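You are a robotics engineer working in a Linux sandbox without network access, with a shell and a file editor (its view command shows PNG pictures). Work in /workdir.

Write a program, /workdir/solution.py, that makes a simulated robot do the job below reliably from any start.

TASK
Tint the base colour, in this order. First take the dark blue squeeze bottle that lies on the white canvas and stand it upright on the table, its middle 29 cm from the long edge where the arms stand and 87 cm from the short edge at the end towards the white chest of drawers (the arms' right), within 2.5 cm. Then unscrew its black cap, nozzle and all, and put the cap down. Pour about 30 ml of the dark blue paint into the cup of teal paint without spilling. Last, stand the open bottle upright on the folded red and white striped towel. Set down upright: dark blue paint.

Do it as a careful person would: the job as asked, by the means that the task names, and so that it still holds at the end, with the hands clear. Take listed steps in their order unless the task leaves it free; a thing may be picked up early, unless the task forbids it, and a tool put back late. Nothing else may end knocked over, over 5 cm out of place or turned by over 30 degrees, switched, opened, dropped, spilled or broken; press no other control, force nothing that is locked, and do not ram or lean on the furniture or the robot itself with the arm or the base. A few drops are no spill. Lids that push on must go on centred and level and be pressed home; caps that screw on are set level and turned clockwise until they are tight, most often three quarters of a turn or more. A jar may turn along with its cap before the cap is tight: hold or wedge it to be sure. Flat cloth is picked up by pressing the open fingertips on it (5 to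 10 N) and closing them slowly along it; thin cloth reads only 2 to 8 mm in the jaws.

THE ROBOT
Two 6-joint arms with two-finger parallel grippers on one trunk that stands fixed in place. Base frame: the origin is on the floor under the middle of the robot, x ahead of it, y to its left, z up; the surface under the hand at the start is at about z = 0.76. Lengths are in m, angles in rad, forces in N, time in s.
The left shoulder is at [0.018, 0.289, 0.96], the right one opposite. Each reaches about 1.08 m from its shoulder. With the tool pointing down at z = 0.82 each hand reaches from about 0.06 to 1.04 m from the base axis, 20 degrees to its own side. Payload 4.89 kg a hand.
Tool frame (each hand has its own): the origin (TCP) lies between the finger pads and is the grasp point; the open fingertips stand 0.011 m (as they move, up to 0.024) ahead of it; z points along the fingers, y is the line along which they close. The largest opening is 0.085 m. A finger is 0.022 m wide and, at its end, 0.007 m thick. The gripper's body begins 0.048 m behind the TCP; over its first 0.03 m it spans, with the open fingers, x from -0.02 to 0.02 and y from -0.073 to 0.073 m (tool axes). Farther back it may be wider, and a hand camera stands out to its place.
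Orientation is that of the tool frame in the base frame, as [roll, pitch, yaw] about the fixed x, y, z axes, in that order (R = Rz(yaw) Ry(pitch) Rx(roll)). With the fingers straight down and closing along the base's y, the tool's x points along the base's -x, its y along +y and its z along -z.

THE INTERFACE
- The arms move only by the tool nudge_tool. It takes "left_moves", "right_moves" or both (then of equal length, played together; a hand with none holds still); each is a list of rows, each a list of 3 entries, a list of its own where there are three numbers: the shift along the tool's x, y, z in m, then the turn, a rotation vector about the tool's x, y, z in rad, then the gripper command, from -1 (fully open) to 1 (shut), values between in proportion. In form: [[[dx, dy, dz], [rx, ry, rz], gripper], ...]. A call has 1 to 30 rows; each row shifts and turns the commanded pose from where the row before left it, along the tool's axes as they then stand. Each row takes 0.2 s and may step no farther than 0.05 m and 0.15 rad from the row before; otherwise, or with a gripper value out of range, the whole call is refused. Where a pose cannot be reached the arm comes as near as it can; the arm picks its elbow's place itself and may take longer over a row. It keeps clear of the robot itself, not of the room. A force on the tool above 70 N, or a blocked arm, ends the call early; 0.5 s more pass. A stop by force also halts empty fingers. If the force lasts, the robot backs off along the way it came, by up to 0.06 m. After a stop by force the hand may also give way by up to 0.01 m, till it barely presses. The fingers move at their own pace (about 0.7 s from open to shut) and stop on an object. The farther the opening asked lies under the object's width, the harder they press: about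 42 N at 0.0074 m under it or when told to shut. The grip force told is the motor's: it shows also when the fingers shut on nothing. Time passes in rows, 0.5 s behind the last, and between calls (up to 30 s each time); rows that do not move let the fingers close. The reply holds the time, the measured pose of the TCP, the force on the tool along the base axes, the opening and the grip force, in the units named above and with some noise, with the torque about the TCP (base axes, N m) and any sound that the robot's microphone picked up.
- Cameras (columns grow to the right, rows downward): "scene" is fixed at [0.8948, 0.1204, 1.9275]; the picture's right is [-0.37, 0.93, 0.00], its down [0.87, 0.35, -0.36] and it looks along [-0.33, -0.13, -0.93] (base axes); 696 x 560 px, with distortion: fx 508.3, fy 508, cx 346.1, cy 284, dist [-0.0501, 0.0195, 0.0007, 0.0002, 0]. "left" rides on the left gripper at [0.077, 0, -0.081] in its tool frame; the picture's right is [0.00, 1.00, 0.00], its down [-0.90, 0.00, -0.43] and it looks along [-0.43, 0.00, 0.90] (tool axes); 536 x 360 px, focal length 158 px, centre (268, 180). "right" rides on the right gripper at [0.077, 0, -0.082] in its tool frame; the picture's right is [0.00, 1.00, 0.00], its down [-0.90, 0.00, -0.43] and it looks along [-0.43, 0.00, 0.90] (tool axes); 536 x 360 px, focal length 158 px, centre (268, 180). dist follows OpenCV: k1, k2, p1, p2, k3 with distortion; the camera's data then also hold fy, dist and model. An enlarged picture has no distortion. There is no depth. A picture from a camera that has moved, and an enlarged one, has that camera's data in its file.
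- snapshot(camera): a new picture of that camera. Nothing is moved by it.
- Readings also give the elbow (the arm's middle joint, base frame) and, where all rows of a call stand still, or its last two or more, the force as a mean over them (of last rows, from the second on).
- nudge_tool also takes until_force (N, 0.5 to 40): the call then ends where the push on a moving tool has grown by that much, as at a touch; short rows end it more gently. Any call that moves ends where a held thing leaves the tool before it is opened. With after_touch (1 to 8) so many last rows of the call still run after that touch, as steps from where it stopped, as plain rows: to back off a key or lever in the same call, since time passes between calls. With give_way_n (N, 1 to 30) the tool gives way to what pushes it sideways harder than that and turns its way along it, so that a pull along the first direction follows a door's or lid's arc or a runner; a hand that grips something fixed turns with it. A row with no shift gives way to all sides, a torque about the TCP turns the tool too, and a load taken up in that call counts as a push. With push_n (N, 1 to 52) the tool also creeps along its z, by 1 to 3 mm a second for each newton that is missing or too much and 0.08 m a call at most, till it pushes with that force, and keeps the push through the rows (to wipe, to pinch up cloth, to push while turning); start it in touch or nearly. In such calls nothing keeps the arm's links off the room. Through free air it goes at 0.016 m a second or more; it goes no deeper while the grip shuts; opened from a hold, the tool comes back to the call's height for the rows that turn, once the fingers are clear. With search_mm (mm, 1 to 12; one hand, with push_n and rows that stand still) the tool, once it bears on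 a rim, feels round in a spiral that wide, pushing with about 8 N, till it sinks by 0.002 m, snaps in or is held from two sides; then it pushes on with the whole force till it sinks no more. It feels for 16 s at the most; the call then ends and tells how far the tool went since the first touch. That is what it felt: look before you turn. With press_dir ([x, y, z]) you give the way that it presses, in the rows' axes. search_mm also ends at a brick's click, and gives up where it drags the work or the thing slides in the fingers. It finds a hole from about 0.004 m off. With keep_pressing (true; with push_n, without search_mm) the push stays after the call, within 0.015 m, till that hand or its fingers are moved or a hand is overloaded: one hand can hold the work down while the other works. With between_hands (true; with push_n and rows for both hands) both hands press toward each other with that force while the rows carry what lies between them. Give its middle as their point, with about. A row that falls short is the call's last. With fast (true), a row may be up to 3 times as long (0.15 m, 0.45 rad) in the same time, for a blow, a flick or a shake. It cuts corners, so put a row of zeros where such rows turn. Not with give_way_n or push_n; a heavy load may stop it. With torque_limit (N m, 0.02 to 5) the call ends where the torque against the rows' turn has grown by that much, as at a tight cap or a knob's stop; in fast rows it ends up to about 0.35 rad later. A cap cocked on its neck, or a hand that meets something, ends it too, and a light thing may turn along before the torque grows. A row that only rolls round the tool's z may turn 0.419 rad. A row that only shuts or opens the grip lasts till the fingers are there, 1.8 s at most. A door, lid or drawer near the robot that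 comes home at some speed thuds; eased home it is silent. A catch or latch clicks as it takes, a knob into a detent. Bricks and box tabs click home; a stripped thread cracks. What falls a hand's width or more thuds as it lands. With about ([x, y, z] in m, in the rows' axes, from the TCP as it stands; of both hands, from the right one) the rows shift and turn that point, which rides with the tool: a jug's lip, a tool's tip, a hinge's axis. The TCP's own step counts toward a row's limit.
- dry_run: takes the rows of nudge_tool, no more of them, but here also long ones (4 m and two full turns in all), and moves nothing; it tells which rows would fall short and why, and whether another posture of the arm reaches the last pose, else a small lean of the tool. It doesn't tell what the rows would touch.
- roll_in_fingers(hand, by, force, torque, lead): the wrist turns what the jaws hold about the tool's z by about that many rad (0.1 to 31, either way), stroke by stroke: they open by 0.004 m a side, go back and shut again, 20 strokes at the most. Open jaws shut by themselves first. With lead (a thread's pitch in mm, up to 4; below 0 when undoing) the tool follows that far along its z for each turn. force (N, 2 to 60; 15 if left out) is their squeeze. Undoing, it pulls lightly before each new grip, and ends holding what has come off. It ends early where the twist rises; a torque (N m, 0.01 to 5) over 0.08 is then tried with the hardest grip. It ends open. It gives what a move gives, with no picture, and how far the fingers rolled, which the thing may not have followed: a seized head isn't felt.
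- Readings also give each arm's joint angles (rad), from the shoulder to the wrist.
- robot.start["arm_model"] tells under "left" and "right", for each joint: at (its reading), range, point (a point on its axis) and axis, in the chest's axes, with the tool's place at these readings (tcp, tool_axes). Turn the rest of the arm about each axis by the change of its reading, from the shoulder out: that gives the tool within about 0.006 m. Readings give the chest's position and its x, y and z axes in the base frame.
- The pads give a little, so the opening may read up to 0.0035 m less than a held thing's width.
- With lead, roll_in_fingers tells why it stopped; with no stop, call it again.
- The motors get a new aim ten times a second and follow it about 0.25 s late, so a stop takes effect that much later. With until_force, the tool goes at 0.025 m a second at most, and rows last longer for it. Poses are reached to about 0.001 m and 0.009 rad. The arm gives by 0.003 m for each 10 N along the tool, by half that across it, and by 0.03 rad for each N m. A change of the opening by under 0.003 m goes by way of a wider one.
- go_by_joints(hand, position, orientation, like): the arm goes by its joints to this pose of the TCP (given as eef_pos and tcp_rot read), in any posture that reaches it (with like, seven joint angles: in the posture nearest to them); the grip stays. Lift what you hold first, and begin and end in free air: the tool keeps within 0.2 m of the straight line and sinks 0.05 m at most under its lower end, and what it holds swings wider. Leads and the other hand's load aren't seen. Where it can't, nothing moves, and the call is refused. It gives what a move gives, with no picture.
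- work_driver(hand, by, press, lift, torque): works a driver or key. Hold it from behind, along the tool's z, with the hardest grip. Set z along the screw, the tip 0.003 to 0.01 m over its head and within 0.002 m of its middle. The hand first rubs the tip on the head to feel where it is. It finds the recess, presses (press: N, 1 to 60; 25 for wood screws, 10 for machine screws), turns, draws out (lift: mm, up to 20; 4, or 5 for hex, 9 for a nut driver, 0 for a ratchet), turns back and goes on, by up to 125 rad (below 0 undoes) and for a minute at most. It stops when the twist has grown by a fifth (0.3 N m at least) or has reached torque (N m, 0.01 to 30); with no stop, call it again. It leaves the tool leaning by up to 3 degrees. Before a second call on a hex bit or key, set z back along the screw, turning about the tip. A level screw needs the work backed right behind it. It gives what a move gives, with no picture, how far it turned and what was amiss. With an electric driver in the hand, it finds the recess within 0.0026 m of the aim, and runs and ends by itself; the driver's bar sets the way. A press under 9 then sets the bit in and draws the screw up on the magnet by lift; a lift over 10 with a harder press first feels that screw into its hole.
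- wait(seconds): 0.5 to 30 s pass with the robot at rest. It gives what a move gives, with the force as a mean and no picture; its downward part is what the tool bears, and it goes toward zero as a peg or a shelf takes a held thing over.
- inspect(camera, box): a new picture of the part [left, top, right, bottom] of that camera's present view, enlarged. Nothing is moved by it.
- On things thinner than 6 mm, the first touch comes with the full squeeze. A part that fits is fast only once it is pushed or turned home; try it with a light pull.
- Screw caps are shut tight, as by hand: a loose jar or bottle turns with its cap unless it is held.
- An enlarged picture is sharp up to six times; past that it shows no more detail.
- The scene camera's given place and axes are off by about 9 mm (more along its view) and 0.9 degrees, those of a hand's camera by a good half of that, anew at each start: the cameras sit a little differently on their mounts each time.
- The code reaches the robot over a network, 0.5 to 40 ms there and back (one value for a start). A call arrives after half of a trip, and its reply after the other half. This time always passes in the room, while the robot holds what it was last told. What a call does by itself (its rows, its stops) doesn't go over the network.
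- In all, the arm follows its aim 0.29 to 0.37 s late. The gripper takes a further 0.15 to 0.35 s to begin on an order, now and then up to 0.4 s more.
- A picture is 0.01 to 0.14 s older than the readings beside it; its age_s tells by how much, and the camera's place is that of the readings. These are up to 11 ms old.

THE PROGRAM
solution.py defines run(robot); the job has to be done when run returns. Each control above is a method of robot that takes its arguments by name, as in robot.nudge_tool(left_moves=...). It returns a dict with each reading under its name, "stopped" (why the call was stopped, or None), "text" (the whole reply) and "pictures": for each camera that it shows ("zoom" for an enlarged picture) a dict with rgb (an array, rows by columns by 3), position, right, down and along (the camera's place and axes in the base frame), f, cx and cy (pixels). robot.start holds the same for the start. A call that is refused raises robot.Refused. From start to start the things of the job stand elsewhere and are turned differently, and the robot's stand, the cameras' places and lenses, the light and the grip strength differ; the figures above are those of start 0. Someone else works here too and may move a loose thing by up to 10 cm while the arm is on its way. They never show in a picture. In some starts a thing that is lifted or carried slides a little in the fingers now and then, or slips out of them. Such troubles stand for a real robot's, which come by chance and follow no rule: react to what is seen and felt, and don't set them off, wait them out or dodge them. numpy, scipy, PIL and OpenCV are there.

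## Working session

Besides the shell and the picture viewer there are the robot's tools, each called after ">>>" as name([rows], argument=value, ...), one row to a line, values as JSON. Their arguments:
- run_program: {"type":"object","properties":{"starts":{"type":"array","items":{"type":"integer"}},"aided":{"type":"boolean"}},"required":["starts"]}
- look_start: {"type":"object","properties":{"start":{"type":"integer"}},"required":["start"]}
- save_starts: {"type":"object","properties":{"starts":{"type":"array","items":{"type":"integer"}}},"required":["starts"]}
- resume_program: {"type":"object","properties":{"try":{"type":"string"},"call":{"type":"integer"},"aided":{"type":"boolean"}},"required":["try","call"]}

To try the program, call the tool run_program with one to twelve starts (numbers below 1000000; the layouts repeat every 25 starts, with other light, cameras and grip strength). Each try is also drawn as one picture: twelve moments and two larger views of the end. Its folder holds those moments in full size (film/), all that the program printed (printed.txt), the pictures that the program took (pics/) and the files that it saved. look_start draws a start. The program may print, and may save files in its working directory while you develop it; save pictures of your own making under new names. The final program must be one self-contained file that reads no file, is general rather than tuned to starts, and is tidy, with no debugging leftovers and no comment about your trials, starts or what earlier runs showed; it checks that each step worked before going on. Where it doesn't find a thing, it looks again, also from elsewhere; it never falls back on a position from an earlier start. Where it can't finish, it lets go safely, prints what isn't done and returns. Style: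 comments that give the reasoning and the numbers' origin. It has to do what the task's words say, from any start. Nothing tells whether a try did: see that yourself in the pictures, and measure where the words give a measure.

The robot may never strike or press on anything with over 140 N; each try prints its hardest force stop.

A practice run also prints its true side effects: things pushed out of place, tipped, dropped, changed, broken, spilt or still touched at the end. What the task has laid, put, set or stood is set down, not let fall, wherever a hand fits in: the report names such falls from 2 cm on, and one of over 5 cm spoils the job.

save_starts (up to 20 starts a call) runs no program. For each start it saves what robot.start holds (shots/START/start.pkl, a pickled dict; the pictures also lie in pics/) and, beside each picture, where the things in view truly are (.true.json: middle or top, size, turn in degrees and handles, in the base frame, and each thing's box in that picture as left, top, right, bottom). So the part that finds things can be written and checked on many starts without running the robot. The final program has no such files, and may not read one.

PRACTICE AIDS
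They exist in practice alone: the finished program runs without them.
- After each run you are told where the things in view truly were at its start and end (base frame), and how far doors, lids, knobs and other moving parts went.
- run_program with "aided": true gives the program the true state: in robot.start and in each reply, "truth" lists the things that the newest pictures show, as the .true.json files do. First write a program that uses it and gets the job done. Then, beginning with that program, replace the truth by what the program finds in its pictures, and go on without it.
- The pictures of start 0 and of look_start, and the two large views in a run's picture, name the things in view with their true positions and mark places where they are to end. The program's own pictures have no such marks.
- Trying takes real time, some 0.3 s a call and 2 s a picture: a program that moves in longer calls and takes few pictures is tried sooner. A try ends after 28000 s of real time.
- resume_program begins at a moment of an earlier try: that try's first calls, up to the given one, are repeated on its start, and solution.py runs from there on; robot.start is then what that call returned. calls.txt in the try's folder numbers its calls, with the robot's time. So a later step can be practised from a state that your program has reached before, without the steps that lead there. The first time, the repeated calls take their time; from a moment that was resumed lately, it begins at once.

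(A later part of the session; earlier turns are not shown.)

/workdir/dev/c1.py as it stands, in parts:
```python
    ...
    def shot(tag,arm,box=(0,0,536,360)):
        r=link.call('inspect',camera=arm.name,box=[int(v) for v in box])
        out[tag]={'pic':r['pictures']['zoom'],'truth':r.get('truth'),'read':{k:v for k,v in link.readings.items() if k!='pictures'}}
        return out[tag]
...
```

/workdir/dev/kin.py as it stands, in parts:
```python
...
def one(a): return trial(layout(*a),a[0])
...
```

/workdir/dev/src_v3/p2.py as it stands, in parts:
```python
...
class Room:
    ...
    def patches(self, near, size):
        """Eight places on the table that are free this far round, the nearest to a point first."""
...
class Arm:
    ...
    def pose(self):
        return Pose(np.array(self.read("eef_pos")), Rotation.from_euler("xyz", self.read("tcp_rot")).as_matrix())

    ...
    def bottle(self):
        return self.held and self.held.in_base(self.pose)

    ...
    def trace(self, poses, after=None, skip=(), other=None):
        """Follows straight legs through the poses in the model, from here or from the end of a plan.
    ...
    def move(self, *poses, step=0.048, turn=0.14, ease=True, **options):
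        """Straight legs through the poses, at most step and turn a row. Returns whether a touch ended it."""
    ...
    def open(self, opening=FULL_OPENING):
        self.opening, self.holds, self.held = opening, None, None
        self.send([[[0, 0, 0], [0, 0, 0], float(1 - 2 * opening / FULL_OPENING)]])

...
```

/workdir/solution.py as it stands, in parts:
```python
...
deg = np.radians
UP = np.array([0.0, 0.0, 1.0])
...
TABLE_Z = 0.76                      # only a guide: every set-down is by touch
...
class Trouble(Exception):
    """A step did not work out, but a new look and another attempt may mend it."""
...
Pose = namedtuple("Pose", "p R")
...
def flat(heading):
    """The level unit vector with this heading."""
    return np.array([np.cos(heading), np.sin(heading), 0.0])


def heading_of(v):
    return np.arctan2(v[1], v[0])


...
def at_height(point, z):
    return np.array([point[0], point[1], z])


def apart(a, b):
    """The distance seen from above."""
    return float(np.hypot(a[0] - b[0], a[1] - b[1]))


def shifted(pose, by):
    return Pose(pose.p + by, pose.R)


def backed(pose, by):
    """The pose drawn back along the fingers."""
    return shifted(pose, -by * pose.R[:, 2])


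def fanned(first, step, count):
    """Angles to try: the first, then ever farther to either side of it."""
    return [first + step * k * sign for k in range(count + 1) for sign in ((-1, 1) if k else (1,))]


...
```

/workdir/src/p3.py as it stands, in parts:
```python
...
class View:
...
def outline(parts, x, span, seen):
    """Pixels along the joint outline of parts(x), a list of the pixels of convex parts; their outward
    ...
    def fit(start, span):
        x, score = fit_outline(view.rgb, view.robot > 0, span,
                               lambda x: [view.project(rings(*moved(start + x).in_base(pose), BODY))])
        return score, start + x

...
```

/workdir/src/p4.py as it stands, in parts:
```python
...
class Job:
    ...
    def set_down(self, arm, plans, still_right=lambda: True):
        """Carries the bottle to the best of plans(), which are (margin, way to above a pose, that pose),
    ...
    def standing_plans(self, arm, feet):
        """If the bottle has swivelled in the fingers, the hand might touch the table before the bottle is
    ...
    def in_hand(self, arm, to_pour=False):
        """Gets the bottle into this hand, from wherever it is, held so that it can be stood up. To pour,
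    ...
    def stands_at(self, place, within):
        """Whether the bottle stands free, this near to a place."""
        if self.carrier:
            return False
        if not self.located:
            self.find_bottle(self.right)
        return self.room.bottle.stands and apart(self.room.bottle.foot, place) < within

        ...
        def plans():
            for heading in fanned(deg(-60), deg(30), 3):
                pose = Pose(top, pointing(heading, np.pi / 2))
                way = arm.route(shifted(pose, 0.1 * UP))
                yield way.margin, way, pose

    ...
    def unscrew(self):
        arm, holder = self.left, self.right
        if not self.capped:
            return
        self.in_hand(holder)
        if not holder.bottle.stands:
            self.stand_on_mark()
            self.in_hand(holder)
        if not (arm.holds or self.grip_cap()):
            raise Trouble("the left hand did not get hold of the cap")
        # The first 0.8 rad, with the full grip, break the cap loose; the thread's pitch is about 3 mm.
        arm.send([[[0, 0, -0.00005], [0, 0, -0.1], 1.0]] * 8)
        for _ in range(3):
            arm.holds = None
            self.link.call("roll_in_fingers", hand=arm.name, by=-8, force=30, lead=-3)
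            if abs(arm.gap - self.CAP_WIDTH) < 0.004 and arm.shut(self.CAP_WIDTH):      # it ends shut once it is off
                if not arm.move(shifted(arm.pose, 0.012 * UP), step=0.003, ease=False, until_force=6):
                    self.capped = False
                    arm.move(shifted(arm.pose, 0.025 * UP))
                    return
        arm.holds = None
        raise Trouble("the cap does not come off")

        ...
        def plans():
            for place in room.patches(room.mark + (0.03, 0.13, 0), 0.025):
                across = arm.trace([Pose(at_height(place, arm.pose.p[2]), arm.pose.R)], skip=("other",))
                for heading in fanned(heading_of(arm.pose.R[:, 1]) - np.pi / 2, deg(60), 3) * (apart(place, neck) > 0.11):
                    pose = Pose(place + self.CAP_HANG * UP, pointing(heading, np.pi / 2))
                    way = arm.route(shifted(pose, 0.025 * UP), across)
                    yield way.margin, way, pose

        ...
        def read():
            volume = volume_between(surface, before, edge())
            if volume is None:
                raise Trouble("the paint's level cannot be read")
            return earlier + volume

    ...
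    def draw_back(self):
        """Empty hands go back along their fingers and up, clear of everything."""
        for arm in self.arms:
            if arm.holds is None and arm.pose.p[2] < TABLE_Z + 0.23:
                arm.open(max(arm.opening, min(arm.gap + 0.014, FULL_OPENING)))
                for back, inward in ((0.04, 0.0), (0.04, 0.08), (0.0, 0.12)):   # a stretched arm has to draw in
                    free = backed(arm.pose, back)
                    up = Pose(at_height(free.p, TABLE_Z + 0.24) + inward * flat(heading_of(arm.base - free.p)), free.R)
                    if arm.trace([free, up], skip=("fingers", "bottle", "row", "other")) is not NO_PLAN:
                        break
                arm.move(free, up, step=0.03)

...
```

```bash
cd /workdir; sed -n 50p src/p2.py; sed -n 250p src/p2.py; sed -n '156p;356p' src/p3.py; sed -n '16p;407p;567p' src/p4.py; sed -n '/def stand_on_mark/,/def grip_cap/p;/def put_cap_down/,/def pouring_plans/p' src/p4.py
```

```text
        return sorted((place for place in places if all(at is None or apart(place, at) > r + size for at, r in taken)),
            if any(np.linalg.norm(target.p - p) < 0.02 and np.linalg.norm(target.R - R) < 0.2 for p, R in self.missed):
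        points, normals, rates = np.split(np.vstack([outline(parts, x, span, seen) for parts in shapes]), [2, 4], axis=1)
        fits = [fit(np.array([out, 0.005 + 0.3 * out, swivel, x[3] * (score > 0.35)]), (0.005, 0.014, deg(10), 0.0005))
        self.sizes = {name: np.array(picture["rgb"].shape[1::-1]) for name, picture in robot.start["pictures"].items()}
                for heading in fanned(heading_of(arm.pose.R[:, 1]) - np.pi / 2, deg(60), 3) * (apart(place, neck) > 0.11):
                    up = Pose(at_height(free.p, TABLE_Z + 0.24) + inward * flat(heading_of(arm.base - free.p)), free.R)
    def stand_on_mark(self):
        arm, room = self.right, self.room
        for within in (0.007, 0.007, 0.011):        # the rest of the 25 mm is for the error of the edges
            if self.stands_at(room.mark, within):
                return
            self.in_hand(arm)
            self.set_down(arm, lambda: self.standing_plans(arm, [room.mark]))
        if not self.stands_at(room.mark, 0.015):
            raise Trouble("the bottle does not end on the mark")

    def grip_cap(self):
    def put_cap_down(self):
        arm, room = self.left, self.room
        if not arm.holds:           # it has slipped out: onto the table, or back onto the neck
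            if not (self.right.held and self.grip_cap()):
                print("The cap is off, but it slipped out of the fingers before it was set down.")
                return self.draw_back()
            arm.move(shifted(arm.pose, 0.04 * UP), step=0.005, ease=False)
        neck = self.right.bottle.at(MOUTH) if self.right.held else room.mark

        def plans():
            for place in room.patches(room.mark + (0.03, 0.13, 0), 0.025):
                across = arm.trace([Pose(at_height(place, arm.pose.p[2]), arm.pose.R)], skip=("other",))
                for heading in fanned(heading_of(arm.pose.R[:, 1]) - np.pi / 2, deg(60), 3) * (apart(place, neck) > 0.11):
                    pose = Pose(place + self.CAP_HANG * UP, pointing(heading, np.pi / 2))
                    way = arm.route(shifted(pose, 0.025 * UP), across)
                    yield way.margin, way, pose

        option = best_of(plans())
        if option is None:
            raise Trouble("there is no free patch for the cap")
        _, way, pose = option
        arm.move(*way.poses, step=0.035)
        self.lower(arm, pose)
        arm.open(0.045)
        room.cap = at_height(arm.pose.p, TABLE_Z)
        arm.move(shifted(arm.pose, 0.12 * UP), step=0.03)

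    def pouring_plans(self):
```

```bash
cd /workdir; python3 - <<'EOF'
def sub(p, old, new):
    s=open(p).read(); assert s.count(old)==1,(p,old,s.count(old)); open(p,'w').write(s.replace(old,new))
p='src/p2.py'
sub(p,'''        return sorted((place for place in places if all(at is None or apart(place, at) > r + size for at, r in taken)),
                      key=lambda place: apart(place, near))[:8]''','''        free = [place for place in places if all(at is None or apart(place, at) > r + size for at, r in taken)]
        return sorted(free, key=lambda place: apart(place, near))[:8]''')
sub(p,'''            if any(np.linalg.norm(target.p - p) < 0.02 and np.linalg.norm(target.R - R) < 0.2 for p, R in self.missed):
''','''            if any(np.linalg.norm(target.p - p) < 0.02 and np.linalg.norm(target.R - R) < 0.2
                   for p, R in self.missed):
''')
p='src/p3.py'
sub(p,'''        points, normals, rates = np.split(np.vstack([outline(parts, x, span, seen) for parts in shapes]), [2, 4], axis=1)
''','''        outlines = np.vstack([outline(parts, x, span, seen) for parts in shapes])
        points, normals, rates = np.split(outlines, [2, 4], axis=1)
''')
sub(p,'''        fits = [fit(np.array([out, 0.005 + 0.3 * out, swivel, x[3] * (score > 0.35)]), (0.005, 0.014, deg(10), 0.0005))
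''','''        aside = x[3] if score > 0.35 else 0.0
        fits = [fit(np.array([out, 0.005 + 0.3 * out, swivel, aside]), (0.005, 0.014, deg(10), 0.0005))
''')
p='src/p4.py'
sub(p,'''        self.sizes = {name: np.array(picture["rgb"].shape[1::-1]) for name, picture in robot.start["pictures"].items()}
''','''        self.sizes = {name: np.array(shot["rgb"].shape[1::-1]) for name, shot in robot.start["pictures"].items()}
''')
sub(p,'''        def plans():
            for place in room.patches(room.mark + (0.03, 0.13, 0), 0.025):
                across = arm.trace([Pose(at_height(place, arm.pose.p[2]), arm.pose.R)], skip=("other",))
                for heading in fanned(heading_of(arm.pose.R[:, 1]) - np.pi / 2, deg(60), 3) * (apart(place, neck) > 0.11):
''','''        def plans():
            for place in room.patches(room.mark + (0.03, 0.13, 0), 0.025):
                if apart(place, neck) < 0.11:       # the knuckles would come down on the bottle
                    continue
                across = arm.trace([Pose(at_height(place, arm.pose.p[2]), arm.pose.R)], skip=("other",))
                for heading in fanned(heading_of(arm.pose.R[:, 1]) - np.pi / 2, deg(60), 3):
''')
sub(p,'''                    free = backed(arm.pose, back)
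                    up = Pose(at_height(free.p, TABLE_Z + 0.24) + inward * flat(heading_of(arm.base - free.p)), free.R)
''','''                    free = backed(arm.pose, back)
                    nearer = free.p + inward * flat(heading_of(arm.base - free.p))
                    up = Pose(at_height(nearer, TABLE_Z + 0.24), free.R)
''')
sub(p,'''            if self.stands_at(room.mark, within):
                return
            self.in_hand(arm)
            self.set_down(arm, lambda: self.standing_plans(arm, [room.mark]))
        if not self.stands_at(room.mark, 0.015):
            raise Trouble("the bottle does not end on the mark")
''','''            if self.stands_at(room.mark, within):
                break
            self.in_hand(arm)
            self.set_down(arm, lambda: self.standing_plans(arm, [room.mark]))
        if not self.stands_at(room.mark, 0.015):
            raise Trouble("the bottle does not end on the mark")
        x, y, _ = room.bottle.foot
        print(f"The bottle stands at x {x:.3f}, y {y:.3f}: {x - room.long_edge:.3f} m from the long edge and "
              f"{y - room.short_edge:.3f} m from the short one.")
''')
sub(p,'''                if not arm.move(shifted(arm.pose, 0.012 * UP), step=0.003, ease=False, until_force=6):
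                    self.capped = False
                    arm.move(shifted(arm.pose, 0.025 * UP))
''','''                self.capped = False         # also if it slips out now; but not if it resists a light pull
                self.capped = arm.move(shifted(arm.pose, 0.012 * UP), step=0.003, ease=False, until_force=6)
                if not self.capped:
                    arm.move(shifted(arm.pose, 0.025 * UP))
''')
sub(p,'''        if not arm.holds:           # it has slipped out: onto the table, or back onto the neck
''','''        if room.cap is not None:
            return
        if not arm.holds:           # it has slipped out: onto the table, or back onto the neck
''')
EOF
dev/mk.sh final; awk 'length>118 {print FILENAME":"FNR": "length}' solution.py; sed -n '/def unscrew/,/def put_cap_down/p' solution.py; OMP_NUM_THREADS=1 timeout 550 python3 dev/kin.py 30 0.3 0.1 2>&1 | tail -5
```

```text
    def unscrew(self):
        arm, holder = self.left, self.right
        if not self.capped:
            return
        self.in_hand(holder)
        if not holder.bottle.stands:
            self.stand_on_mark()
            self.in_hand(holder)
        if not (arm.holds or self.grip_cap()):
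            raise Trouble("the left hand did not get hold of the cap")
        # The first 0.8 rad, with the full grip, break the cap loose; the thread's pitch is about 3 mm.
        arm.send([[[0, 0, -0.00005], [0, 0, -0.1], 1.0]] * 8)
        for _ in range(3):
            arm.holds = None
            self.link.call("roll_in_fingers", hand=arm.name, by=-8, force=30, lead=-3)
            if abs(arm.gap - self.CAP_WIDTH) < 0.004 and arm.shut(self.CAP_WIDTH):      # it ends shut once it is off
                self.capped = False         # also if it slips out now; but not if it resists a light pull
                self.capped = arm.move(shifted(arm.pose, 0.012 * UP), step=0.003, ease=False, until_force=6)
                if not self.capped:
                    arm.move(shifted(arm.pose, 0.025 * UP))
                    return
        arm.holds = None
        raise Trouble("the cap does not come off")

    def put_cap_down(self):
8 0.755 0.0 [ 0.738 -0.467] [0.543 0.235] None 94 1.5 ['  File "<string>", line 472, in pour', '  File "<string>", line 40, in look', '  File "<string>", line 91, in call', "AttributeError: 'Fake' object has no attribute 'inspect'"]
9 0.705 0.1 [ 0.532 -0.279] [0.651 0.451] None 100 2.6 ['  File "<string>", line 472, in pour', '  File "<string>", line 40, in look', '  File "<string>", line 91, in call', "AttributeError: 'Fake' object has no attribute 'inspect'"]
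10 0.755 0.1 [ 0.546 -0.094] [0.585 0.371] None 103 4.2 ['  File "<string>", line 472, in pour', '  File "<string>", line 40, in look', '  File "<string>", line 91, in call', "AttributeError: 'Fake' object has no attribute 'inspect'"]
11 0.655 0.0 [ 0.512 -0.312] [0.631 0.178] None 105 2.5 ['  File "<string>", line 472, in pour', '  File "<string>", line 40, in look', '  File "<string>", line 91, in call', "AttributeError: 'Fake' object has no attribute 'inspect'"]
bad 30 of 30 stopped 30 sim [ 98. 105.] cpu [2.2 5.8] [(None, 30)]
```

```bash
cd /workdir; cat dev/kin.py | head -70
```

```text
# kinematic stand-in for the robot: tests the planner and the job's logic on made-up layouts
import sys,pickle,time,traceback,io,contextlib
for p in('p1','p2','p3','p4'): exec(open(f'/workdir/src/{p}.py').read())
np.set_printoptions(precision=3,suppress=True,linewidth=160)
START=pickle.load(open('/workdir/runs/016_start6/data.pkl','rb'))[1]
class Fake:
    class Refused(Exception): pass
    def __init__(s): s.start=dict(START); s.r=dict(START); s.job=None; s.rows=0
    def wait(s,seconds): return dict(s.r)
    def roll_in_fingers(s,hand,**k): s.r[hand+'_finger_gap']=0.0235; return dict(s.r)
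    def nudge_tool(s,left_moves=None,right_moves=None,**o):
        arm=s.job.left if left_moves else s.job.right; rows=left_moves or right_moves; pose,q=arm.pose,arm.q; stopped=None; n=arm.name
        assert len(rows)<=30
        for d,t,g in rows:
            assert np.linalg.norm(d)<=0.05 and np.linalg.norm(t)<=0.15,(d,t)
            pose=Pose(pose.p+pose.R@d,pose.R@rotation(t)); q2=arm.solve(pose,q); s.rows+=1
            if q2 is None or (q2<arm.limits[:,0]-.12).any() or (q2>arm.limits[:,1]+.03).any(): print('!! unreachable',n,pose.p,q2); break
            q=q2
            if o.get('until_force')==2.5:
                if arm.held:
                    b=arm.held.in_base(pose); low=b.foot[2]-RADIUS*np.sin(b.tilt)<=(s.job.room.support(b.at(GRIP_AT)) or TABLE_Z)
                else: low=pose.p[2]<TABLE_Z+0.026
                if low: stopped='touch'; break
        J=list(s.r[n+'_joint angles'])
        for i,v in zip(arm.JOINTS,q): J[i]=v
        gap=(1-g)/2*FULL_OPENING if g<1 else (0.0235 if pose.p[2]>TABLE_Z+0.12 and n=='left' and s.job.right.held and not arm.holds else arm.holds or 0.0435)
        s.r.update({n+'_eef_pos':pose.p,n+'_tcp_rot':Rotation.from_matrix(pose.R).as_euler('xyz'),n+'_joint angles':J,n+'_finger_gap':gap,n+'_grasp_force':40*(g==1),'stopped':stopped,'t':s.r['t']+0.5+0.2*len(rows)})
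        return dict(s.r)
class KJob(Job):
    def survey(s):
        L=s.L; r=s.room; r.long_edge=L['mx']-0.327; r.short_edge=L['my']-0.917; r.mark=np.array([r.long_edge+.29,r.short_edge+.87,.76])
        r.cup=np.array([*L['cup'],.76]); r.towel=np.array([*L['towel'],.76])
        s.overlook(s.right,r.cup,0.42,elevations=(85,65,50)); s.overlook(s.left,r.towel,0.42,elevations=(85,65,50)); s.park(s.left)
        s.overlook(s.right,r.mark+(0.2,-0.05,0),0.43,elevations=(88,70,55,45)); r.canvas_edge=L['mx']+0.093
        s.true=L.get('bottle') or Bottle(np.array([L['mx']+0.11,L['my']-0.089,.8698]),flat(deg(-2))); s.first=not L.get('bottle')
    def glance(s,*a): return True
    def find_bottle(s,arm): s.room.bottle=s.true; s.located=True; s.crowded=1 if s.first and s.true.foot[2]>0.86 else 0
    def confirm(s,arm,*g): s.true=s.room.bottle=g[0]; s.located=True; return True
    def has_slid(s,arm):
        if s.rng.random()<s.L.get('slide',0):
            h=arm.held; ax=rotation([0,deg(s.rng.uniform(-12,12)),0])@h.axis; up=arm.bottle.stands
            if -h.foot@h.axis<0.07: arm.held=Bottle(h.at(GRIP_AT)+arm.pose.R.T@(-UP)*(s.rng.uniform(.005,.025) if up else .005)-GRIP_AT*ax,ax); return True
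        return False
    def dose(s,arm,watcher,heading):
        s.info=(round(np.degrees(heading)),round(np.degrees(wrap(heading_of(watcher.pose.R[:,2])-heading-np.pi))))
        for t in (50,73,88,50): s.tilt(arm,heading,t)
        s.poured=30
def trial(L,seed=0):
    f=Fake(); j=KJob(f); f.job=j; j.L=L; j.rng=np.random.default_rng(seed); j.info=None; out=io.StringIO(); t=time.process_time()
    with contextlib.redirect_stdout(out):
        try: j.do()
        except Exception: traceback.print_exc(file=sys.stdout)
    return L,out.getvalue(),j.info,round(f.r['t']),round(time.process_time()-t,1)
def layout(seed,slide=0,wide=0.0):
    g=np.random.default_rng(seed); mx=g.choice([.655,.705,.755]); my=g.choice([0,.05,.1]); e=mx-.33
    def at(x0,x1,y0,y1,r):
        while True:
            p=np.array([e+g.uniform(x0,x1),my+g.uniform(y0,y1)])
            if wide: a=g.uniform(0,7); p=p+g.uniform(.03,wide)*np.array([np.cos(a),np.sin(a)])
            if e+r<p[0]<mx+.093-r and np.hypot(p[0]-mx+.04,p[1]-my+.05)>r+.07: return p
    return dict(mx=float(mx),my=float(my),cup=at(.045,.25,-.5,-.2,.045),towel=at(.08,.26,.08,.39,.075),slide=slide)
def one(a): return trial(layout(*a),a[0])
if __name__=='__main__':
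    from multiprocessing import Pool
    import collections
    n,slide,wide=int(sys.argv[1]),float(sys.argv[2]),float(sys.argv[3])
    R=Pool().map(one,[(i,slide,wide) for i in range(n)],1); bad=0
    for i,(L,o,info,t,c) in enumerate(R):
        if not o.startswith('Done') or o.count('\n')>1:
            bad+=1
```

>>> run_program(starts=[300,301,302,303,304,305,306,307,308,309,310,311])

```text
start 300: the program ran to its end; ended at 207 s after 141 calls; force stops 0; side effects: none; picture: runs/026_start300/film.png
truly, at the start (base frame, m): dark blue paint bottle middle [0.926, -0.041, 0.87], turned -92.0 degrees; table middle top [0.755, 0.05, 0.76], turned -90.0 degrees; paint cup middle [0.553, -0.346, 0.816], turned -87.0 degrees; folded tea towel middle [0.65, 0.181, 0.768], turned -136.0 degrees
truly, at the end (base frame, m): dark blue paint bottle middle [0.647, 0.178, 0.837], turned -34.0 degrees; table middle top [0.755, 0.05, 0.76], turned -90.0 degrees; paint cup middle [0.553, -0.346, 0.816], turned -87.0 degrees; folded tea towel middle [0.65, 0.181, 0.768], turned -136.0 degrees; gold paint bottle middle [0.923, 0.097, 0.87], turned -91.0 degrees; cream paint bottle middle [0.924, 0.053, 0.87], turned -91.0 degrees; teal paint bottle middle [0.924, 0.142, 0.87], turned -91.0 degrees; green paint bottle middle [0.923, 0.009, 0.87], turned -91.0 degrees; dark blue paint bottle nozzle middle [0.748, 0.31, 0.785], turned to 0.0 degrees (shut 0.0, open 180.0); dark blue paint bottle cap middle [0.748, 0.31, 0.767], turned -14.0 degrees; gold paint bottle cap middle [0.98, 0.096, 0.87], turned -91.0 degrees; cream paint bottle cap middle [0.981, 0.052, 0.87], turned -91.0 degrees; teal paint bottle cap middle [0.981, 0.141,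 0.87], turned -91.0 degrees; green paint bottle cap middle [0.98, 0.008, 0.87], turned -91.0 degrees; gold paint bottle nozzle middle [0.998, 0.096, 0.87], turned to 0.0 degrees (shut 0.0, open 180.0); cream paint bottle nozzle middle [0.999, 0.052, 0.87], turned to 0.0 degrees (shut 0.0, open 180.0)
truly, parts that move: white paint scale tare button slides from 0 (shut) to 2 (open) mm: -0 at the start, -0 to -0 on the way, -0 at the end; teal paint bottle nozzle turns from 0 (shut) to 180 (open) degrees: 0 at the start, 0 to 0 on the way, 0 at the end; gold paint bottle nozzle turns from 0 (shut) to 180 (open) degrees: -0 at the start, -0 to -0 on the way, 0 at the end; dark blue paint bottle nozzle turns from 0 (shut) to 180 (open) degrees: 0 at the start, 0 to 0 on the way, 0 at the end; green paint bottle nozzle turns from 0 (shut) to 180 (open) degrees: 0 at the start, 0 to 0 on the way, 0 at the end; cream paint bottle nozzle turns from 0 (shut) to 180 (open) degrees: 0 at the start, 0 to 0 on the way, 0 at the end
The bottle stands at x 0.719, y 0.004: 0.290 m from the long edge and 0.873 m from the short one.
Done; about 34 ml were poured.

start 301: the program ran to its end; ended at 202 s after 141 calls; force stops 0; side effects: none; picture: runs/026_start301/film.png
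truly, at the start (base frame, m): dark blue paint bottle middle [0.876, -0.041, 0.87], turned -92.0 degrees; table middle top [0.705, 0.05, 0.76], turned -90.0 degrees; paint cup middle [0.52, -0.274, 0.816], turned 4.0 degrees; folded tea towel middle [0.502, 0.26, 0.768], turned -84.0 degrees; teal paint bottle middle [0.874, 0.142, 0.87], turned -91.0 degrees; gold paint bottle middle [0.873, 0.097, 0.87], turned -91.0 degrees
truly, at the end (base frame, m): dark blue paint bottle middle [0.494, 0.258, 0.837], turned -139.0 degrees; table middle top [0.705, 0.05, 0.76], turned -90.0 degrees; paint cup middle [0.52, -0.274, 0.816], turned 4.0 degrees; folded tea towel middle [0.502, 0.26, 0.768], turned -84.0 degrees; dark blue paint bottle nozzle middle [0.695, 0.131, 0.785], turned to 0.0 degrees (shut 0.0, open 180.0); dark blue paint bottle cap middle [0.695, 0.131, 0.767], turned -118.0 degrees; teal paint bottle middle [0.874, 0.142, 0.87], turned -91.0 degrees; gold paint bottle middle [0.873, 0.097, 0.87], turned -91.0 degrees; cream paint bottle middle [0.874, 0.053, 0.87], turned -91.0 degrees; green paint bottle middle [0.873, 0.009, 0.87], turned -91.0 degrees
truly, parts that move: white paint scale tare button slides from 0 (shut) to 2 (open) mm: -0 at the start, -0 to -0 on the way, -0 at the end; dark blue paint bottle nozzle turns from 0 (shut) to 180 (open) degrees: 0 at the start, 0 to 0 on the way, 0 at the end; green paint bottle nozzle turns from 0 (shut) to 180 (open) degrees: 0 at the start, 0 to 0 on the way, 0 at the end; cream paint bottle nozzle turns from 0 (shut) to 180 (open) degrees: 0 at the start, 0 to 0 on the way, 0 at the end; gold paint bottle nozzle turns from 0 (shut) to 180 (open) degrees: -0 at the start, -0 to -0 on the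 way, 0 at the end; teal paint bottle nozzle turns from 0 (shut) to 180 (open) degrees: 0 at the start, 0 to 0 on the way, 0 at the end
The bottle stands at x 0.667, y 0.001: 0.292 m from the long edge and 0.870 m from the short one.
Done; about 30 ml were poured.

start 302: the program ran to its end; ended at 201 s after 137 calls; force stops 0; side effects: none; picture: runs/026_start302/film.png
truly, at the start (base frame, m): dark blue paint bottle middle [0.926, -0.041, 0.87], turned -92.0 degrees; table middle top [0.755, 0.05, 0.76], turned -90.0 degrees; paint cup middle [0.662, -0.231, 0.816], turned -15.0 degrees; folded tea towel middle [0.535, 0.322, 0.768], turned 99.0 degrees; teal paint bottle middle [0.924, 0.142, 0.87], turned -91.0 degrees; gold paint bottle middle [0.923, 0.097, 0.87], turned -91.0 degrees
truly, at the end (base frame, m): dark blue paint bottle middle [0.539, 0.32, 0.837], turned -108.0 degrees; table middle top [0.755, 0.05, 0.76], turned -90.0 degrees; paint cup middle [0.662, -0.231, 0.816], turned -15.0 degrees; folded tea towel middle [0.535, 0.322, 0.768], turned 99.0 degrees; dark blue paint bottle nozzle middle [0.747, 0.132, 0.785], turned to 0.0 degrees (shut 0.0, open 180.0); dark blue paint bottle cap middle [0.747, 0.132, 0.767], turned -76.0 degrees; teal paint bottle middle [0.924, 0.142, 0.87], turned -91.0 degrees; gold paint bottle middle [0.923, 0.097, 0.87], turned -91.0 degrees; cream paint bottle middle [0.924, 0.053, 0.87], turned -91.0 degrees
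truly, parts that move: white paint scale tare button slides from 0 (shut) to 2 (open) mm: -0 at the start, -0 to -0 on the way, -0 at the end; dark blue paint bottle nozzle turns from 0 (shut) to 180 (open) degrees: 0 at the start, 0 to 0 on the way, 0 at the end; green paint bottle nozzle turns from 0 (shut) to 180 (open) degrees: 0 at the start, 0 to 0 on the way, 0 at the end; cream paint bottle nozzle turns from 0 (shut) to 180 (open) degrees: 0 at the start, 0 to 0 on the way, 0 at the end; gold paint bottle nozzle turns from 0 (shut) to 180 (open) degrees: -0 at the start, -0 to -0 on the way, 0 at the end; teal paint bottle nozzle turns from 0 (shut) to 180 (open) degrees: 0 at the start, 0 to 0 on the way, 0 at the end
The bottle stands at x 0.719, y 0.006: 0.292 m from the long edge and 0.873 m from the short one.
Done; about 28 ml were poured.

start 303: the program ran to its end; ended at 203 s after 144 calls; force stops 0; side effects: none; picture: runs/026_start303/film.png
truly, at the start (base frame, m): dark blue paint bottle middle [0.826, 0.009, 0.87], turned -92.0 degrees; table middle top [0.655, 0.1, 0.76], turned -90.0 degrees; paint cup middle [0.396, -0.124, 0.816], turned 90.0 degrees; folded tea towel middle [0.473, 0.396, 0.768], turned 136.0 degrees; teal paint bottle middle [0.824, 0.192, 0.87], turned -91.0 degrees; gold paint bottle middle [0.823, 0.147, 0.87], turned -91.0 degrees; cream paint bottle middle [0.824, 0.103, 0.87], turned -91.0 degrees; green paint bottle middle [0.823, 0.059, 0.87], turned -91.0 degrees; stand cup middle [0.787, -0.325, 0.786], turned -10.0 degrees; dark blue paint bottle cap middle [0.883, 0.008, 0.87], turned -92.0 degrees; teal paint bottle cap middle [0.881, 0.191, 0.87], turned -91.0 degrees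; gold paint bottle cap middle [0.88, 0.146, 0.87], turned -91.0 degrees; dark blue paint bottle nozzle middle [0.901, 0.007, 0.87], turned to 0.0 degrees (shut 0.0, open 180.0)
truly, at the end (base frame, m): dark blue paint bottle middle [0.468, 0.397, 0.837], turned -34.0 degrees; table middle top [0.655, 0.1, 0.76], turned -90.0 degrees; paint cup middle [0.396, -0.124, 0.816], turned 90.0 degrees; folded tea towel middle [0.473, 0.396, 0.768], turned 136.0 degrees; dark blue paint bottle nozzle middle [0.646, 0.18, 0.785], turned to 0.0 degrees (shut 0.0, open 180.0); dark blue paint bottle cap middle [0.646, 0.18, 0.767], turned -28.0 degrees; teal paint bottle middle [0.824, 0.192, 0.87], turned -91.0 degrees; gold paint bottle middle [0.823, 0.147, 0.87], turned -91.0 degrees; cream paint bottle middle [0.824, 0.103, 0.87], turned -91.0 degrees; green paint bottle middle [0.823, 0.059, 0.87], turned -91.0 degrees; stand cup middle [0.788, 0.523, 0.786], turned -80.0 degrees; teal paint bottle cap middle [0.881, 0.191, 0.87], turned -91.0 degrees
truly, parts that move: dark blue paint bottle nozzle turns from 0 (shut) to 180 (open) degrees: 0 at the start, 0 to 0 on the way, 0 at the end; white paint scale tare button slides from 0 (shut) to 2 (open) mm: -0 at the start, -0 to -0 on the way, -0 at the end; green paint bottle nozzle turns from 0 (shut) to 180 (open) degrees: 0 at the start, 0 to 0 on the way, 0 at the end; cream paint bottle nozzle turns from 0 (shut) to 180 (open) degrees: 0 at the start, 0 to 0 on the way, 0 at the end; gold paint bottle nozzle turns from 0 (shut) to 180 (open) degrees: -0 at the start, -0 to -0 on the way, 0 at the end
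The bottle stands at x 0.616, y 0.055: 0.290 m from the long edge and 0.875 m from the short one.
Done; about 30 ml were poured.

start 304: the program ran to its end; ended at 203 s after 137 calls; force stops 0; side effects: none; picture: runs/026_start304/film.png
truly, at the start (base frame, m): dark blue paint bottle middle [0.876, -0.041, 0.87], turned -92.0 degrees; table middle top [0.705, 0.05, 0.76], turned -90.0 degrees; paint cup middle [0.453, -0.4, 0.816], turned -24.0 degrees; folded tea towel middle [0.507, 0.333, 0.768], turned -72.0 degrees; stand cup middle [0.837, -0.375, 0.786], turned -10.0 degrees
truly, at the end (base frame, m): dark blue paint bottle middle [0.51, 0.33, 0.837], turned -33.0 degrees; table middle top [0.705, 0.05, 0.76], turned -90.0 degrees; paint cup middle [0.453, -0.4, 0.816], turned -24.0 degrees; folded tea towel middle [0.507, 0.333, 0.768], turned -72.0 degrees; dark blue paint bottle nozzle middle [0.698, 0.13, 0.785], turned to 0.0 degrees (shut 0.0, open 180.0); dark blue paint bottle cap middle [0.698, 0.13, 0.767], turned -28.0 degrees; teal paint bottle middle [0.874, 0.142, 0.87], turned -91.0 degrees; gold paint bottle middle [0.873, 0.097, 0.87], turned -91.0 degrees; cream paint bottle middle [0.874, 0.053, 0.87], turned -91.0 degrees; green paint bottle middle [0.873, 0.009, 0.87], turned -91.0 degrees
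truly, parts that move: white paint scale tare button slides from 0 (shut) to 2 (open) mm: -0 at the start, -0 to -0 on the way, -0 at the end; dark blue paint bottle nozzle turns from 0 (shut) to 180 (open) degrees: 0 at the start, 0 to 0 on the way, 0 at the end; green paint bottle nozzle turns from 0 (shut) to 180 (open) degrees: 0 at the start, 0 to 0 on the way, 0 at the end; cream paint bottle nozzle turns from 0 (shut) to 180 (open) degrees: 0 at the start, 0 to 0 on the way, 0 at the end; gold paint bottle nozzle turns from 0 (shut) to 180 (open) degrees: -0 at the start, -0 to -0 on the way, 0 at the end; teal paint bottle nozzle turns from 0 (shut) to 180 (open) degrees: 0 at the start, 0 to 0 on the way, 0 at the end
The bottle stands at x 0.667, y 0.003: 0.290 m from the long edge and 0.872 m from the short one.
Done; about 28 ml were poured.

start 305: the program ran to its end; ended at 222 s after 158 calls; force stops 0; side effects: none; picture: runs/026_start305/film.png
truly, at the start (base frame, m): dark blue paint bottle middle [0.876, 0.01, 0.87], turned -92.0 degrees; table middle top [0.705, 0.1, 0.76], turned -90.0 degrees; paint cup middle [0.607, -0.173, 0.816], turned -111.0 degrees; folded tea towel middle [0.47, 0.307, 0.768], turned 154.0 degrees; teal paint bottle middle [0.874, 0.192, 0.87], turned -91.0 degrees; gold paint bottle middle [0.873, 0.148, 0.87], turned -91.0 degrees; cream paint bottle middle [0.874, 0.103, 0.87], turned -91.0 degrees; green paint bottle middle [0.873, 0.059, 0.87], turned -91.0 degrees
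truly, at the end (base frame, m): dark blue paint bottle middle [0.468, 0.306, 0.837], turned 165.0 degrees; table middle top [0.705, 0.1, 0.76], turned -90.0 degrees; paint cup middle [0.607, -0.173, 0.816], turned -111.0 degrees; folded tea towel middle [0.47, 0.307, 0.768], turned 154.0 degrees; dark blue paint bottle nozzle middle [0.693, 0.182, 0.785], turned to 0.0 degrees (shut 0.0, open 180.0); dark blue paint bottle cap middle [0.693, 0.182, 0.767], turned -161.0 degrees; teal paint bottle middle [0.874, 0.192, 0.87], turned -91.0 degrees; gold paint bottle middle [0.873, 0.148, 0.87], turned -91.0 degrees; cream paint bottle middle [0.874, 0.103, 0.87], turned -91.0 degrees; green paint bottle middle [0.873, 0.059, 0.87], turned -91.0 degrees
truly, parts that move: white paint scale tare button slides from 0 (shut) to 2 (open) mm: -0 at the start, -0 to -0 on the way, -0 at the end; dark blue paint bottle nozzle turns from 0 (shut) to 180 (open) degrees: 0 at the start, 0 to 0 on the way, 0 at the end; green paint bottle nozzle turns from 0 (shut) to 180 (open) degrees: 0 at the start, 0 to 0 on the way, 0 at the end; cream paint bottle nozzle turns from 0 (shut) to 180 (open) degrees: 0 at the start, 0 to 0 on the way, 0 at the end; gold paint bottle nozzle turns from 0 (shut) to 180 (open) degrees: -0 at the start, -0 to -0 on the way, 0 at the end; teal paint bottle nozzle turns from 0 (shut) to 180 (open) degrees: 0 at the start, 0 to 0 on the way, 0 at the end
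Trouble: the right hand has lost its hold.
The bottle stands at x 0.667, y 0.053: 0.293 m from the long edge and 0.872 m from the short one.
Done; about 30 ml were poured.

start 306: the program ran to its end; ended at 209 s after 156 calls; force stops 0; side effects: none; picture: runs/026_start306/film.png
truly, at the start (base frame, m): dark blue paint bottle middle [0.876, -0.091, 0.87], turned -92.0 degrees; table middle top [0.705, 0.0, 0.76], turned -90.0 degrees; paint cup middle [0.424, -0.395, 0.816], turned 27.0 degrees; folded tea towel middle [0.455, 0.09, 0.768], turned -11.0 degrees; teal paint bottle middle [0.874, 0.092, 0.87], turned -91.0 degrees; gold paint bottle middle [0.873, 0.047, 0.87], turned -91.0 degrees; cream paint bottle middle [0.874, 0.003, 0.87], turned -91.0 degrees
truly, at the end (base frame, m): dark blue paint bottle middle [0.455, 0.091, 0.837], turned -30.0 degrees; table middle top [0.705, 0.0, 0.76], turned -90.0 degrees; paint cup middle [0.424, -0.395, 0.816], turned 27.0 degrees; folded tea towel middle [0.455, 0.09, 0.768], turned -11.0 degrees; dark blue paint bottle nozzle middle [0.694, 0.083, 0.785], turned to 0.0 degrees (shut 0.0, open 180.0); dark blue paint bottle cap middle [0.694, 0.083, 0.767], turned -21.0 degrees; cream paint bottle middle [0.874, 0.003, 0.87], turned -91.0 degrees; green paint bottle middle [0.873, -0.041, 0.87], turned -91.0 degrees; gold paint bottle middle [0.873, 0.047, 0.87], turned -91.0 degrees; teal paint bottle middle [0.874, 0.092, 0.87], turned -91.0 degrees
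truly, parts that move: white paint scale tare button slides from 0 (shut) to 2 (open) mm: -0 at the start, -0 to -0 on the way, -0 at the end; dark blue paint bottle nozzle turns from 0 (shut) to 180 (open) degrees: 0 at the start, 0 to 0 on the way, 0 at the end; green paint bottle nozzle turns from 0 (shut) to 180 (open) degrees: 0 at the start, 0 to 0 on the way, 0 at the end; cream paint bottle nozzle turns from 0 (shut) to 180 (open) degrees: 0 at the start, 0 to 0 on the way, 0 at the end; gold paint bottle nozzle turns from 0 (shut) to 180 (open) degrees: -0 at the start, -0 to -0 on the way, 0 at the end; teal paint bottle nozzle turns from 0 (shut) to 180 (open) degrees: 0 at the start, 0 to 0 on the way, 0 at the end
The bottle stands at x 0.664, y -0.047: 0.290 m from the long edge and 0.871 m from the short one.
Done; about 33 ml were poured.

start 307: the program ran to its end; ended at 213 s after 138 calls; force stops 0; side effects: none; picture: runs/026_start307/film.png
truly, at the start (base frame, m): dark blue paint bottle middle [0.876, 0.01, 0.87], turned -92.0 degrees; table middle top [0.705, 0.1, 0.76], turned -90.0 degrees; paint cup middle [0.549, -0.34, 0.816], turned -46.0 degrees; folded tea towel middle [0.503, 0.373, 0.768], turned 170.0 degrees; teal paint bottle middle [0.874, 0.192, 0.87], turned -91.0 degrees; gold paint bottle middle [0.873, 0.148, 0.87], turned -91.0 degrees; cream paint bottle middle [0.874, 0.103, 0.87], turned -91.0 degrees; teal paint bottle cap middle [0.931, 0.191, 0.87], turned -91.0 degrees
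truly, at the end (base frame, m): dark blue paint bottle middle [0.499, 0.376, 0.837], turned -109.0 degrees; table middle top [0.705, 0.1, 0.76], turned -90.0 degrees; paint cup middle [0.549, -0.34, 0.816], turned -46.0 degrees; folded tea towel middle [0.503, 0.373, 0.768], turned 170.0 degrees; dark blue paint bottle nozzle middle [0.698, 0.18, 0.785], turned to 0.0 degrees (shut 0.0, open 180.0); dark blue paint bottle cap middle [0.698, 0.18, 0.767], turned -88.0 degrees; teal paint bottle middle [0.874, 0.192, 0.87], turned -91.0 degrees; gold paint bottle middle [0.873, 0.148, 0.87], turned -91.0 degrees; cream paint bottle middle [0.874, 0.103, 0.87], turned -91.0 degrees; green paint bottle middle [0.873, 0.059, 0.87], turned -91.0 degrees
truly, parts that move: white paint scale tare button slides from 0 (shut) to 2 (open) mm: -0 at the start, -0 to -0 on the way, -0 at the end; dark blue paint bottle nozzle turns from 0 (shut) to 180 (open) degrees: 0 at the start, 0 to 0 on the way, 0 at the end; green paint bottle nozzle turns from 0 (shut) to 180 (open) degrees: 0 at the start, 0 to 0 on the way, 0 at the end; cream paint bottle nozzle turns from 0 (shut) to 180 (open) degrees: 0 at the start, 0 to 0 on the way, 0 at the end; gold paint bottle nozzle turns from 0 (shut) to 180 (open) degrees: -0 at the start, -0 to -0 on the way, 0 at the end; teal paint bottle nozzle turns from 0 (shut) to 180 (open) degrees: 0 at the start, 0 to 0 on the way, 0 at the end
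The bottle stands at x 0.666, y 0.049: 0.290 m from the long edge and 0.869 m from the short one.
Done; about 29 ml were poured.

start 308: the program ran to its end; ended at 207 s after 135 calls; force stops 0; side effects: none; picture: runs/026_start308/film.png
truly, at the start (base frame, m): dark blue paint bottle middle [0.876, -0.09, 0.87], turned -92.0 degrees; table middle top [0.705, 0.0, 0.76], turned -90.0 degrees; paint cup middle [0.546, -0.271, 0.816], turned 151.0 degrees; folded tea towel middle [0.555, 0.149, 0.768], turned 157.0 degrees; teal paint bottle middle [0.874, 0.092, 0.87], turned -91.0 degrees; gold paint bottle middle [0.873, 0.048, 0.87], turned -91.0 degrees; cream paint bottle middle [0.874, 0.003, 0.87], turned -91.0 degrees; teal paint bottle cap middle [0.931, 0.091, 0.87], turned -91.0 degrees; stand cup middle [0.837, 0.423, 0.786], turned -80.0 degrees
truly, at the end (base frame, m): dark blue paint bottle middle [0.553, 0.148, 0.837], turned -119.0 degrees; table middle top [0.705, 0.0, 0.76], turned -90.0 degrees; paint cup middle [0.546, -0.271, 0.816], turned 151.0 degrees; folded tea towel middle [0.555, 0.149, 0.768], turned 157.0 degrees; dark blue paint bottle nozzle middle [0.698, 0.081, 0.785], turned to 0.0 degrees (shut 0.0, open 180.0); dark blue paint bottle cap middle [0.698, 0.081, 0.767], turned -127.0 degrees; gold paint bottle middle [0.873, 0.048, 0.87], turned -91.0 degrees; teal paint bottle middle [0.874, 0.092, 0.87], turned -91.0 degrees; cream paint bottle middle [0.874, 0.003, 0.87], turned -91.0 degrees; green paint bottle middle [0.873, -0.041, 0.87], turned -91.0 degrees; gold paint bottle cap middle [0.93, 0.046, 0.87], turned -91.0 degrees; teal paint bottle cap middle [0.931, 0.091, 0.87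], turned -91.0 degrees; cream paint bottle cap middle [0.931, 0.002, 0.87], turned -91.0 degrees; green paint bottle cap middle [0.93, -0.042, 0.87], turned -91.0 degrees; gold paint bottle nozzle middle [0.948, 0.046, 0.87], turned to 0.0 degrees (shut 0.0, open 180.0); teal paint bottle nozzle middle [0.949, 0.09, 0.87], turned to 0.0 degrees (shut 0.0, open 180.0)
truly, parts that move: white paint scale tare button slides from 0 (shut) to 2 (open) mm: -0 at the start, -0 to -0 on the way, -0 at the end; teal paint bottle nozzle turns from 0 (shut) to 180 (open) degrees: 0 at the start, 0 to 0 on the way, 0 at the end; gold paint bottle nozzle turns from 0 (shut) to 180 (open) degrees: -0 at the start, -0 to -0 on the way, 0 at the end; dark blue paint bottle nozzle turns from 0 (shut) to 180 (open) degrees: 0 at the start, 0 to 0 on the way, 0 at the end; green paint bottle nozzle turns from 0 (shut) to 180 (open) degrees: 0 at the start, 0 to 0 on the way, 0 at the end; cream paint bottle nozzle turns from 0 (shut) to 180 (open) degrees: 0 at the start, 0 to 0 on the way, 0 at the end
The bottle stands at x 0.668, y -0.048: 0.291 m from the long edge and 0.870 m from the short one.
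Done; about 30 ml were poured.

start 309: the program ran to its end; ended at 212 s after 145 calls; force stops 0; side effects: none; picture: runs/026_start309/film.png
truly, at the start (base frame, m): dark blue paint bottle middle [0.876, -0.041, 0.87], turned -92.0 degrees; table middle top [0.705, 0.05, 0.76], turned -90.0 degrees; paint cup middle [0.435, -0.287, 0.816], turned 33.0 degrees; folded tea towel middle [0.573, 0.16, 0.768], turned -166.0 degrees
truly, at the end (base frame, m): dark blue paint bottle middle [0.569, 0.158, 0.837], turned -29.0 degrees; table middle top [0.705, 0.05, 0.76], turned -90.0 degrees; paint cup middle [0.435, -0.287, 0.816], turned 33.0 degrees; folded tea towel middle [0.573, 0.16, 0.768], turned -166.0 degrees; dark blue paint bottle nozzle middle [0.696, 0.253, 0.785], turned to 0.0 degrees (shut 0.0, open 180.0); dark blue paint bottle cap middle [0.696, 0.253, 0.767], turned -26.0 degrees; cream paint bottle middle [0.874, 0.053, 0.87], turned -91.0 degrees; gold paint bottle middle [0.873, 0.097, 0.87], turned -91.0 degrees; green paint bottle middle [0.873, 0.009, 0.87], turned -91.0 degrees; teal paint bottle middle [0.874, 0.142, 0.87], turned -91.0 degrees; gold paint bottle cap middle [0.93, 0.096, 0.87], turned -91.0 degrees; cream paint bottle cap middle [0.931, 0.052, 0.87], turned -91.0 degrees; green paint bottle cap middle [0.93, 0.008, 0.87], turned -91.0 degrees; teal paint bottle cap middle [0.931, 0.141, 0.87], turned -91.0 degrees; gold paint bottle nozzle middle [0.949, 0.096, 0.87], turned to 0.0 degrees (shut 0.0, open 180.0); cream paint bottle nozzle middle [0.95, 0.052, 0.87], turned to 0.0 degrees (shut 0.0, open 180.0)
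truly, parts that move: white paint scale tare button slides from 0 (shut) to 2 (open) mm: -0 at the start, -0 to -0 on the way, -0 at the end; teal paint bottle nozzle turns from 0 (shut) to 180 (open) degrees: 0 at the start, 0 to 0 on the way, 0 at the end; gold paint bottle nozzle turns from 0 (shut) to 180 (open) degrees: -0 at the start, -0 to -0 on the way, 0 at the end; dark blue paint bottle nozzle turns from 0 (shut) to 180 (open) degrees: 0 at the start, 0 to 0 on the way, 0 at the end; green paint bottle nozzle turns from 0 (shut) to 180 (open) degrees: 0 at the start, 0 to 0 on the way, 0 at the end; cream paint bottle nozzle turns from 0 (shut) to 180 (open) degrees: 0 at the start, 0 to 0 on the way, 0 at the end
The bottle stands at x 0.664, y 0.008: 0.290 m from the long edge and 0.875 m from the short one.
Done; about 30 ml were poured.

start 310: the program ran to its end; ended at 226 s after 154 calls; force stops 0; side effects: none; picture: runs/026_start310/film.png
truly, at the start (base frame, m): dark blue paint bottle middle [0.876, -0.09, 0.87], turned -92.0 degrees; table middle top [0.705, 0.0, 0.76], turned -90.0 degrees; paint cup middle [0.467, -0.399, 0.816], turned -60.0 degrees; folded tea towel middle [0.531, 0.101, 0.768], turned 125.0 degrees
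truly, at the end (base frame, m): dark blue paint bottle middle [0.526, 0.107, 0.837], turned -10.0 degrees; table middle top [0.705, 0.0, 0.76], turned -90.0 degrees; paint cup middle [0.467, -0.399, 0.816], turned -60.0 degrees; folded tea towel middle [0.531, 0.101, 0.768], turned 125.0 degrees; dark blue paint bottle nozzle middle [0.698, 0.083, 0.785], turned to 0.0 degrees (shut 0.0, open 180.0); dark blue paint bottle cap middle [0.698, 0.083, 0.767], turned 4.0 degrees; cream paint bottle middle [0.874, 0.003, 0.87], turned -91.0 degrees; gold paint bottle middle [0.873, 0.048, 0.87], turned -91.0 degrees; green paint bottle middle [0.873, -0.041, 0.87], turned -91.0 degrees; teal paint bottle middle [0.874, 0.092, 0.87], turned -91.0 degrees; cream paint bottle cap middle [0.931, 0.002, 0.87], turned -91.0 degrees; gold paint bottle cap middle [0.93, 0.046, 0.87], turned -91.0 degrees; green paint bottle cap middle [0.93, -0.042, 0.87], turned -91.0 degrees; teal paint bottle cap middle [0.931, 0.091, 0.87], turned -91.0 degrees; cream paint bottle nozzle middle [0.949, 0.002, 0.87], turned to 0.0 degrees (shut 0.0, open 180.0); gold paint bottle nozzle middle [0.948, 0.046, 0.87], turned to 0.0 degrees (shut 0.0, open 180.0)
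truly, parts that move: white paint scale tare button slides from 0 (shut) to 2 (open) mm: -0 at the start, -0 to -0 on the way, -0 at the end; teal paint bottle nozzle turns from 0 (shut) to 180 (open) degrees: 0 at the start, 0 to 0 on the way, 0 at the end; gold paint bottle nozzle turns from 0 (shut) to 180 (open) degrees: -0 at the start, -0 to -0 on the way, 0 at the end; dark blue paint bottle nozzle turns from 0 (shut) to 180 (open) degrees: 0 at the start, 0 to 0 on the way, 0 at the end; green paint bottle nozzle turns from 0 (shut) to 180 (open) degrees: 0 at the start, 0 to 0 on the way, 0 at the end; cream paint bottle nozzle turns from 0 (shut) to 180 (open) degrees: 0 at the start, 0 to 0 on the way, 0 at the end
Trouble: the right hand has lost its hold.
The bottle stands at x 0.666, y -0.047: 0.290 m from the long edge and 0.871 m from the short one.
Done; about 29 ml were poured.

start 311: the program ran to its end; ended at 212 s after 135 calls; force stops 0; side effects: none; picture: runs/026_start311/film.png
truly, at the start (base frame, m): dark blue paint bottle middle [0.876, -0.091, 0.87], turned -92.0 degrees; table middle top [0.705, 0.0, 0.76], turned -90.0 degrees; paint cup middle [0.541, -0.477, 0.816], turned -9.0 degrees; folded tea towel middle [0.467, 0.346, 0.768], turned -157.0 degrees
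truly, at the end (base frame, m): dark blue paint bottle middle [0.465, 0.347, 0.837], turned -90.0 degrees; table middle top [0.705, 0.0, 0.76], turned -90.0 degrees; paint cup middle [0.541, -0.477, 0.816], turned -9.0 degrees; folded tea towel middle [0.467, 0.346, 0.768], turned -157.0 degrees; dark blue paint bottle nozzle middle [0.695, 0.081, 0.785], turned to 0.0 degrees (shut 0.0, open 180.0); dark blue paint bottle cap middle [0.695, 0.081, 0.767], turned -69.0 degrees; teal paint bottle middle [0.874, 0.092, 0.87], turned -91.0 degrees
truly, parts that move: white paint scale tare button slides from 0 (shut) to 2 (open) mm: -0 at the start, -0 to -0 on the way, -0 at the end; dark blue paint bottle nozzle turns from 0 (shut) to 180 (open) degrees: 0 at the start, 0 to 0 on the way, 0 at the end; green paint bottle nozzle turns from 0 (shut) to 180 (open) degrees: 0 at the start, 0 to 0 on the way, 0 at the end; cream paint bottle nozzle turns from 0 (shut) to 180 (open) degrees: 0 at the start, 0 to 0 on the way, 0 at the end; gold paint bottle nozzle turns from 0 (shut) to 180 (open) degrees: -0 at the start, -0 to -0 on the way, 0 at the end; teal paint bottle nozzle turns from 0 (shut) to 180 (open) degrees: 0 at the start, 0 to 0 on the way, 0 at the end
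The bottle stands at x 0.666, y -0.048: 0.290 m from the long edge and 0.871 m from the short one.
Done; about 30 ml were poured.
```

```bash
cd /workdir; cp -r src dev/src_v4; cp solution.py dev/solution_v4.py; ls runs/026_start300 runs/026_start300/pics | head -30; ls runs/026_start300/pics | wc -l; sed -n '80,135p' runs/026_start300/calls.txt | tr '\n' ';'
```

```text
runs/026_start300:
calls.txt
film
film.png
pics
printed.txt
solution.py

runs/026_start300/pics:
000_left.json
000_left.png
000_right.json
000_right.png
000_scene.json
000_scene.png
003_zoom.json
003_zoom.png
007_zoom.json
007_zoom.png
009_zoom.json
009_zoom.png
011_zoom.json
011_zoom.png
012_zoom.json
012_zoom.png
015_zoom.json
015_zoom.png
020_zoom.json
020_zoom.png
022_zoom.json
128
80 145.6 s nudge_tool;81 152.4 s nudge_tool;82 156.6 s nudge_tool;83 156.6 s inspect;84 156.7 s inspect;85 156.8 s inspect;86 161.2 s nudge_tool;87 161.3 s inspect;88 161.4 s inspect;89 163.2 s nudge_tool;90 163.3 s inspect;91 163.3 s inspect;92 164.2 s nudge_tool;93 164.2 s inspect;94 164.3 s inspect;95 165.2 s nudge_tool;96 165.2 s inspect;97 165.3 s inspect;98 166.2 s nudge_tool;99 166.2 s inspect;100 166.2 s inspect;101 167.1 s nudge_tool;102 167.1 s inspect;103 167.2 s inspect;104 168.1 s nudge_tool;105 168.1 s inspect;106 168.1 s inspect;107 169.0 s nudge_tool;108 169.0 s inspect;109 169.1 s inspect;110 170.0 s nudge_tool;111 170.0 s inspect;112 170.1 s inspect;113 170.9 s nudge_tool;114 171.0 s inspect;115 171.0 s inspect;116 171.9 s nudge_tool;117 171.9 s inspect;118 172.0 s inspect;119 172.9 s nudge_tool;120 172.9 s inspect;121 173.0 s inspect;122 173.9 s nudge_tool;123 173.9 s inspect;124 175.8 s nudge_tool;125 177.3 s wait;126 177.3 s inspect;127 179.5 s nudge_tool;128 183.8 s nudge_tool;129 183.8 s inspect;130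 190.5 s nudge_tool;131 192.3 s nudge_tool;132 192.4 s inspect;133 193.8 s inspect;134 199.6 s nudge_tool;135 201.0 s nudge_tool;
```

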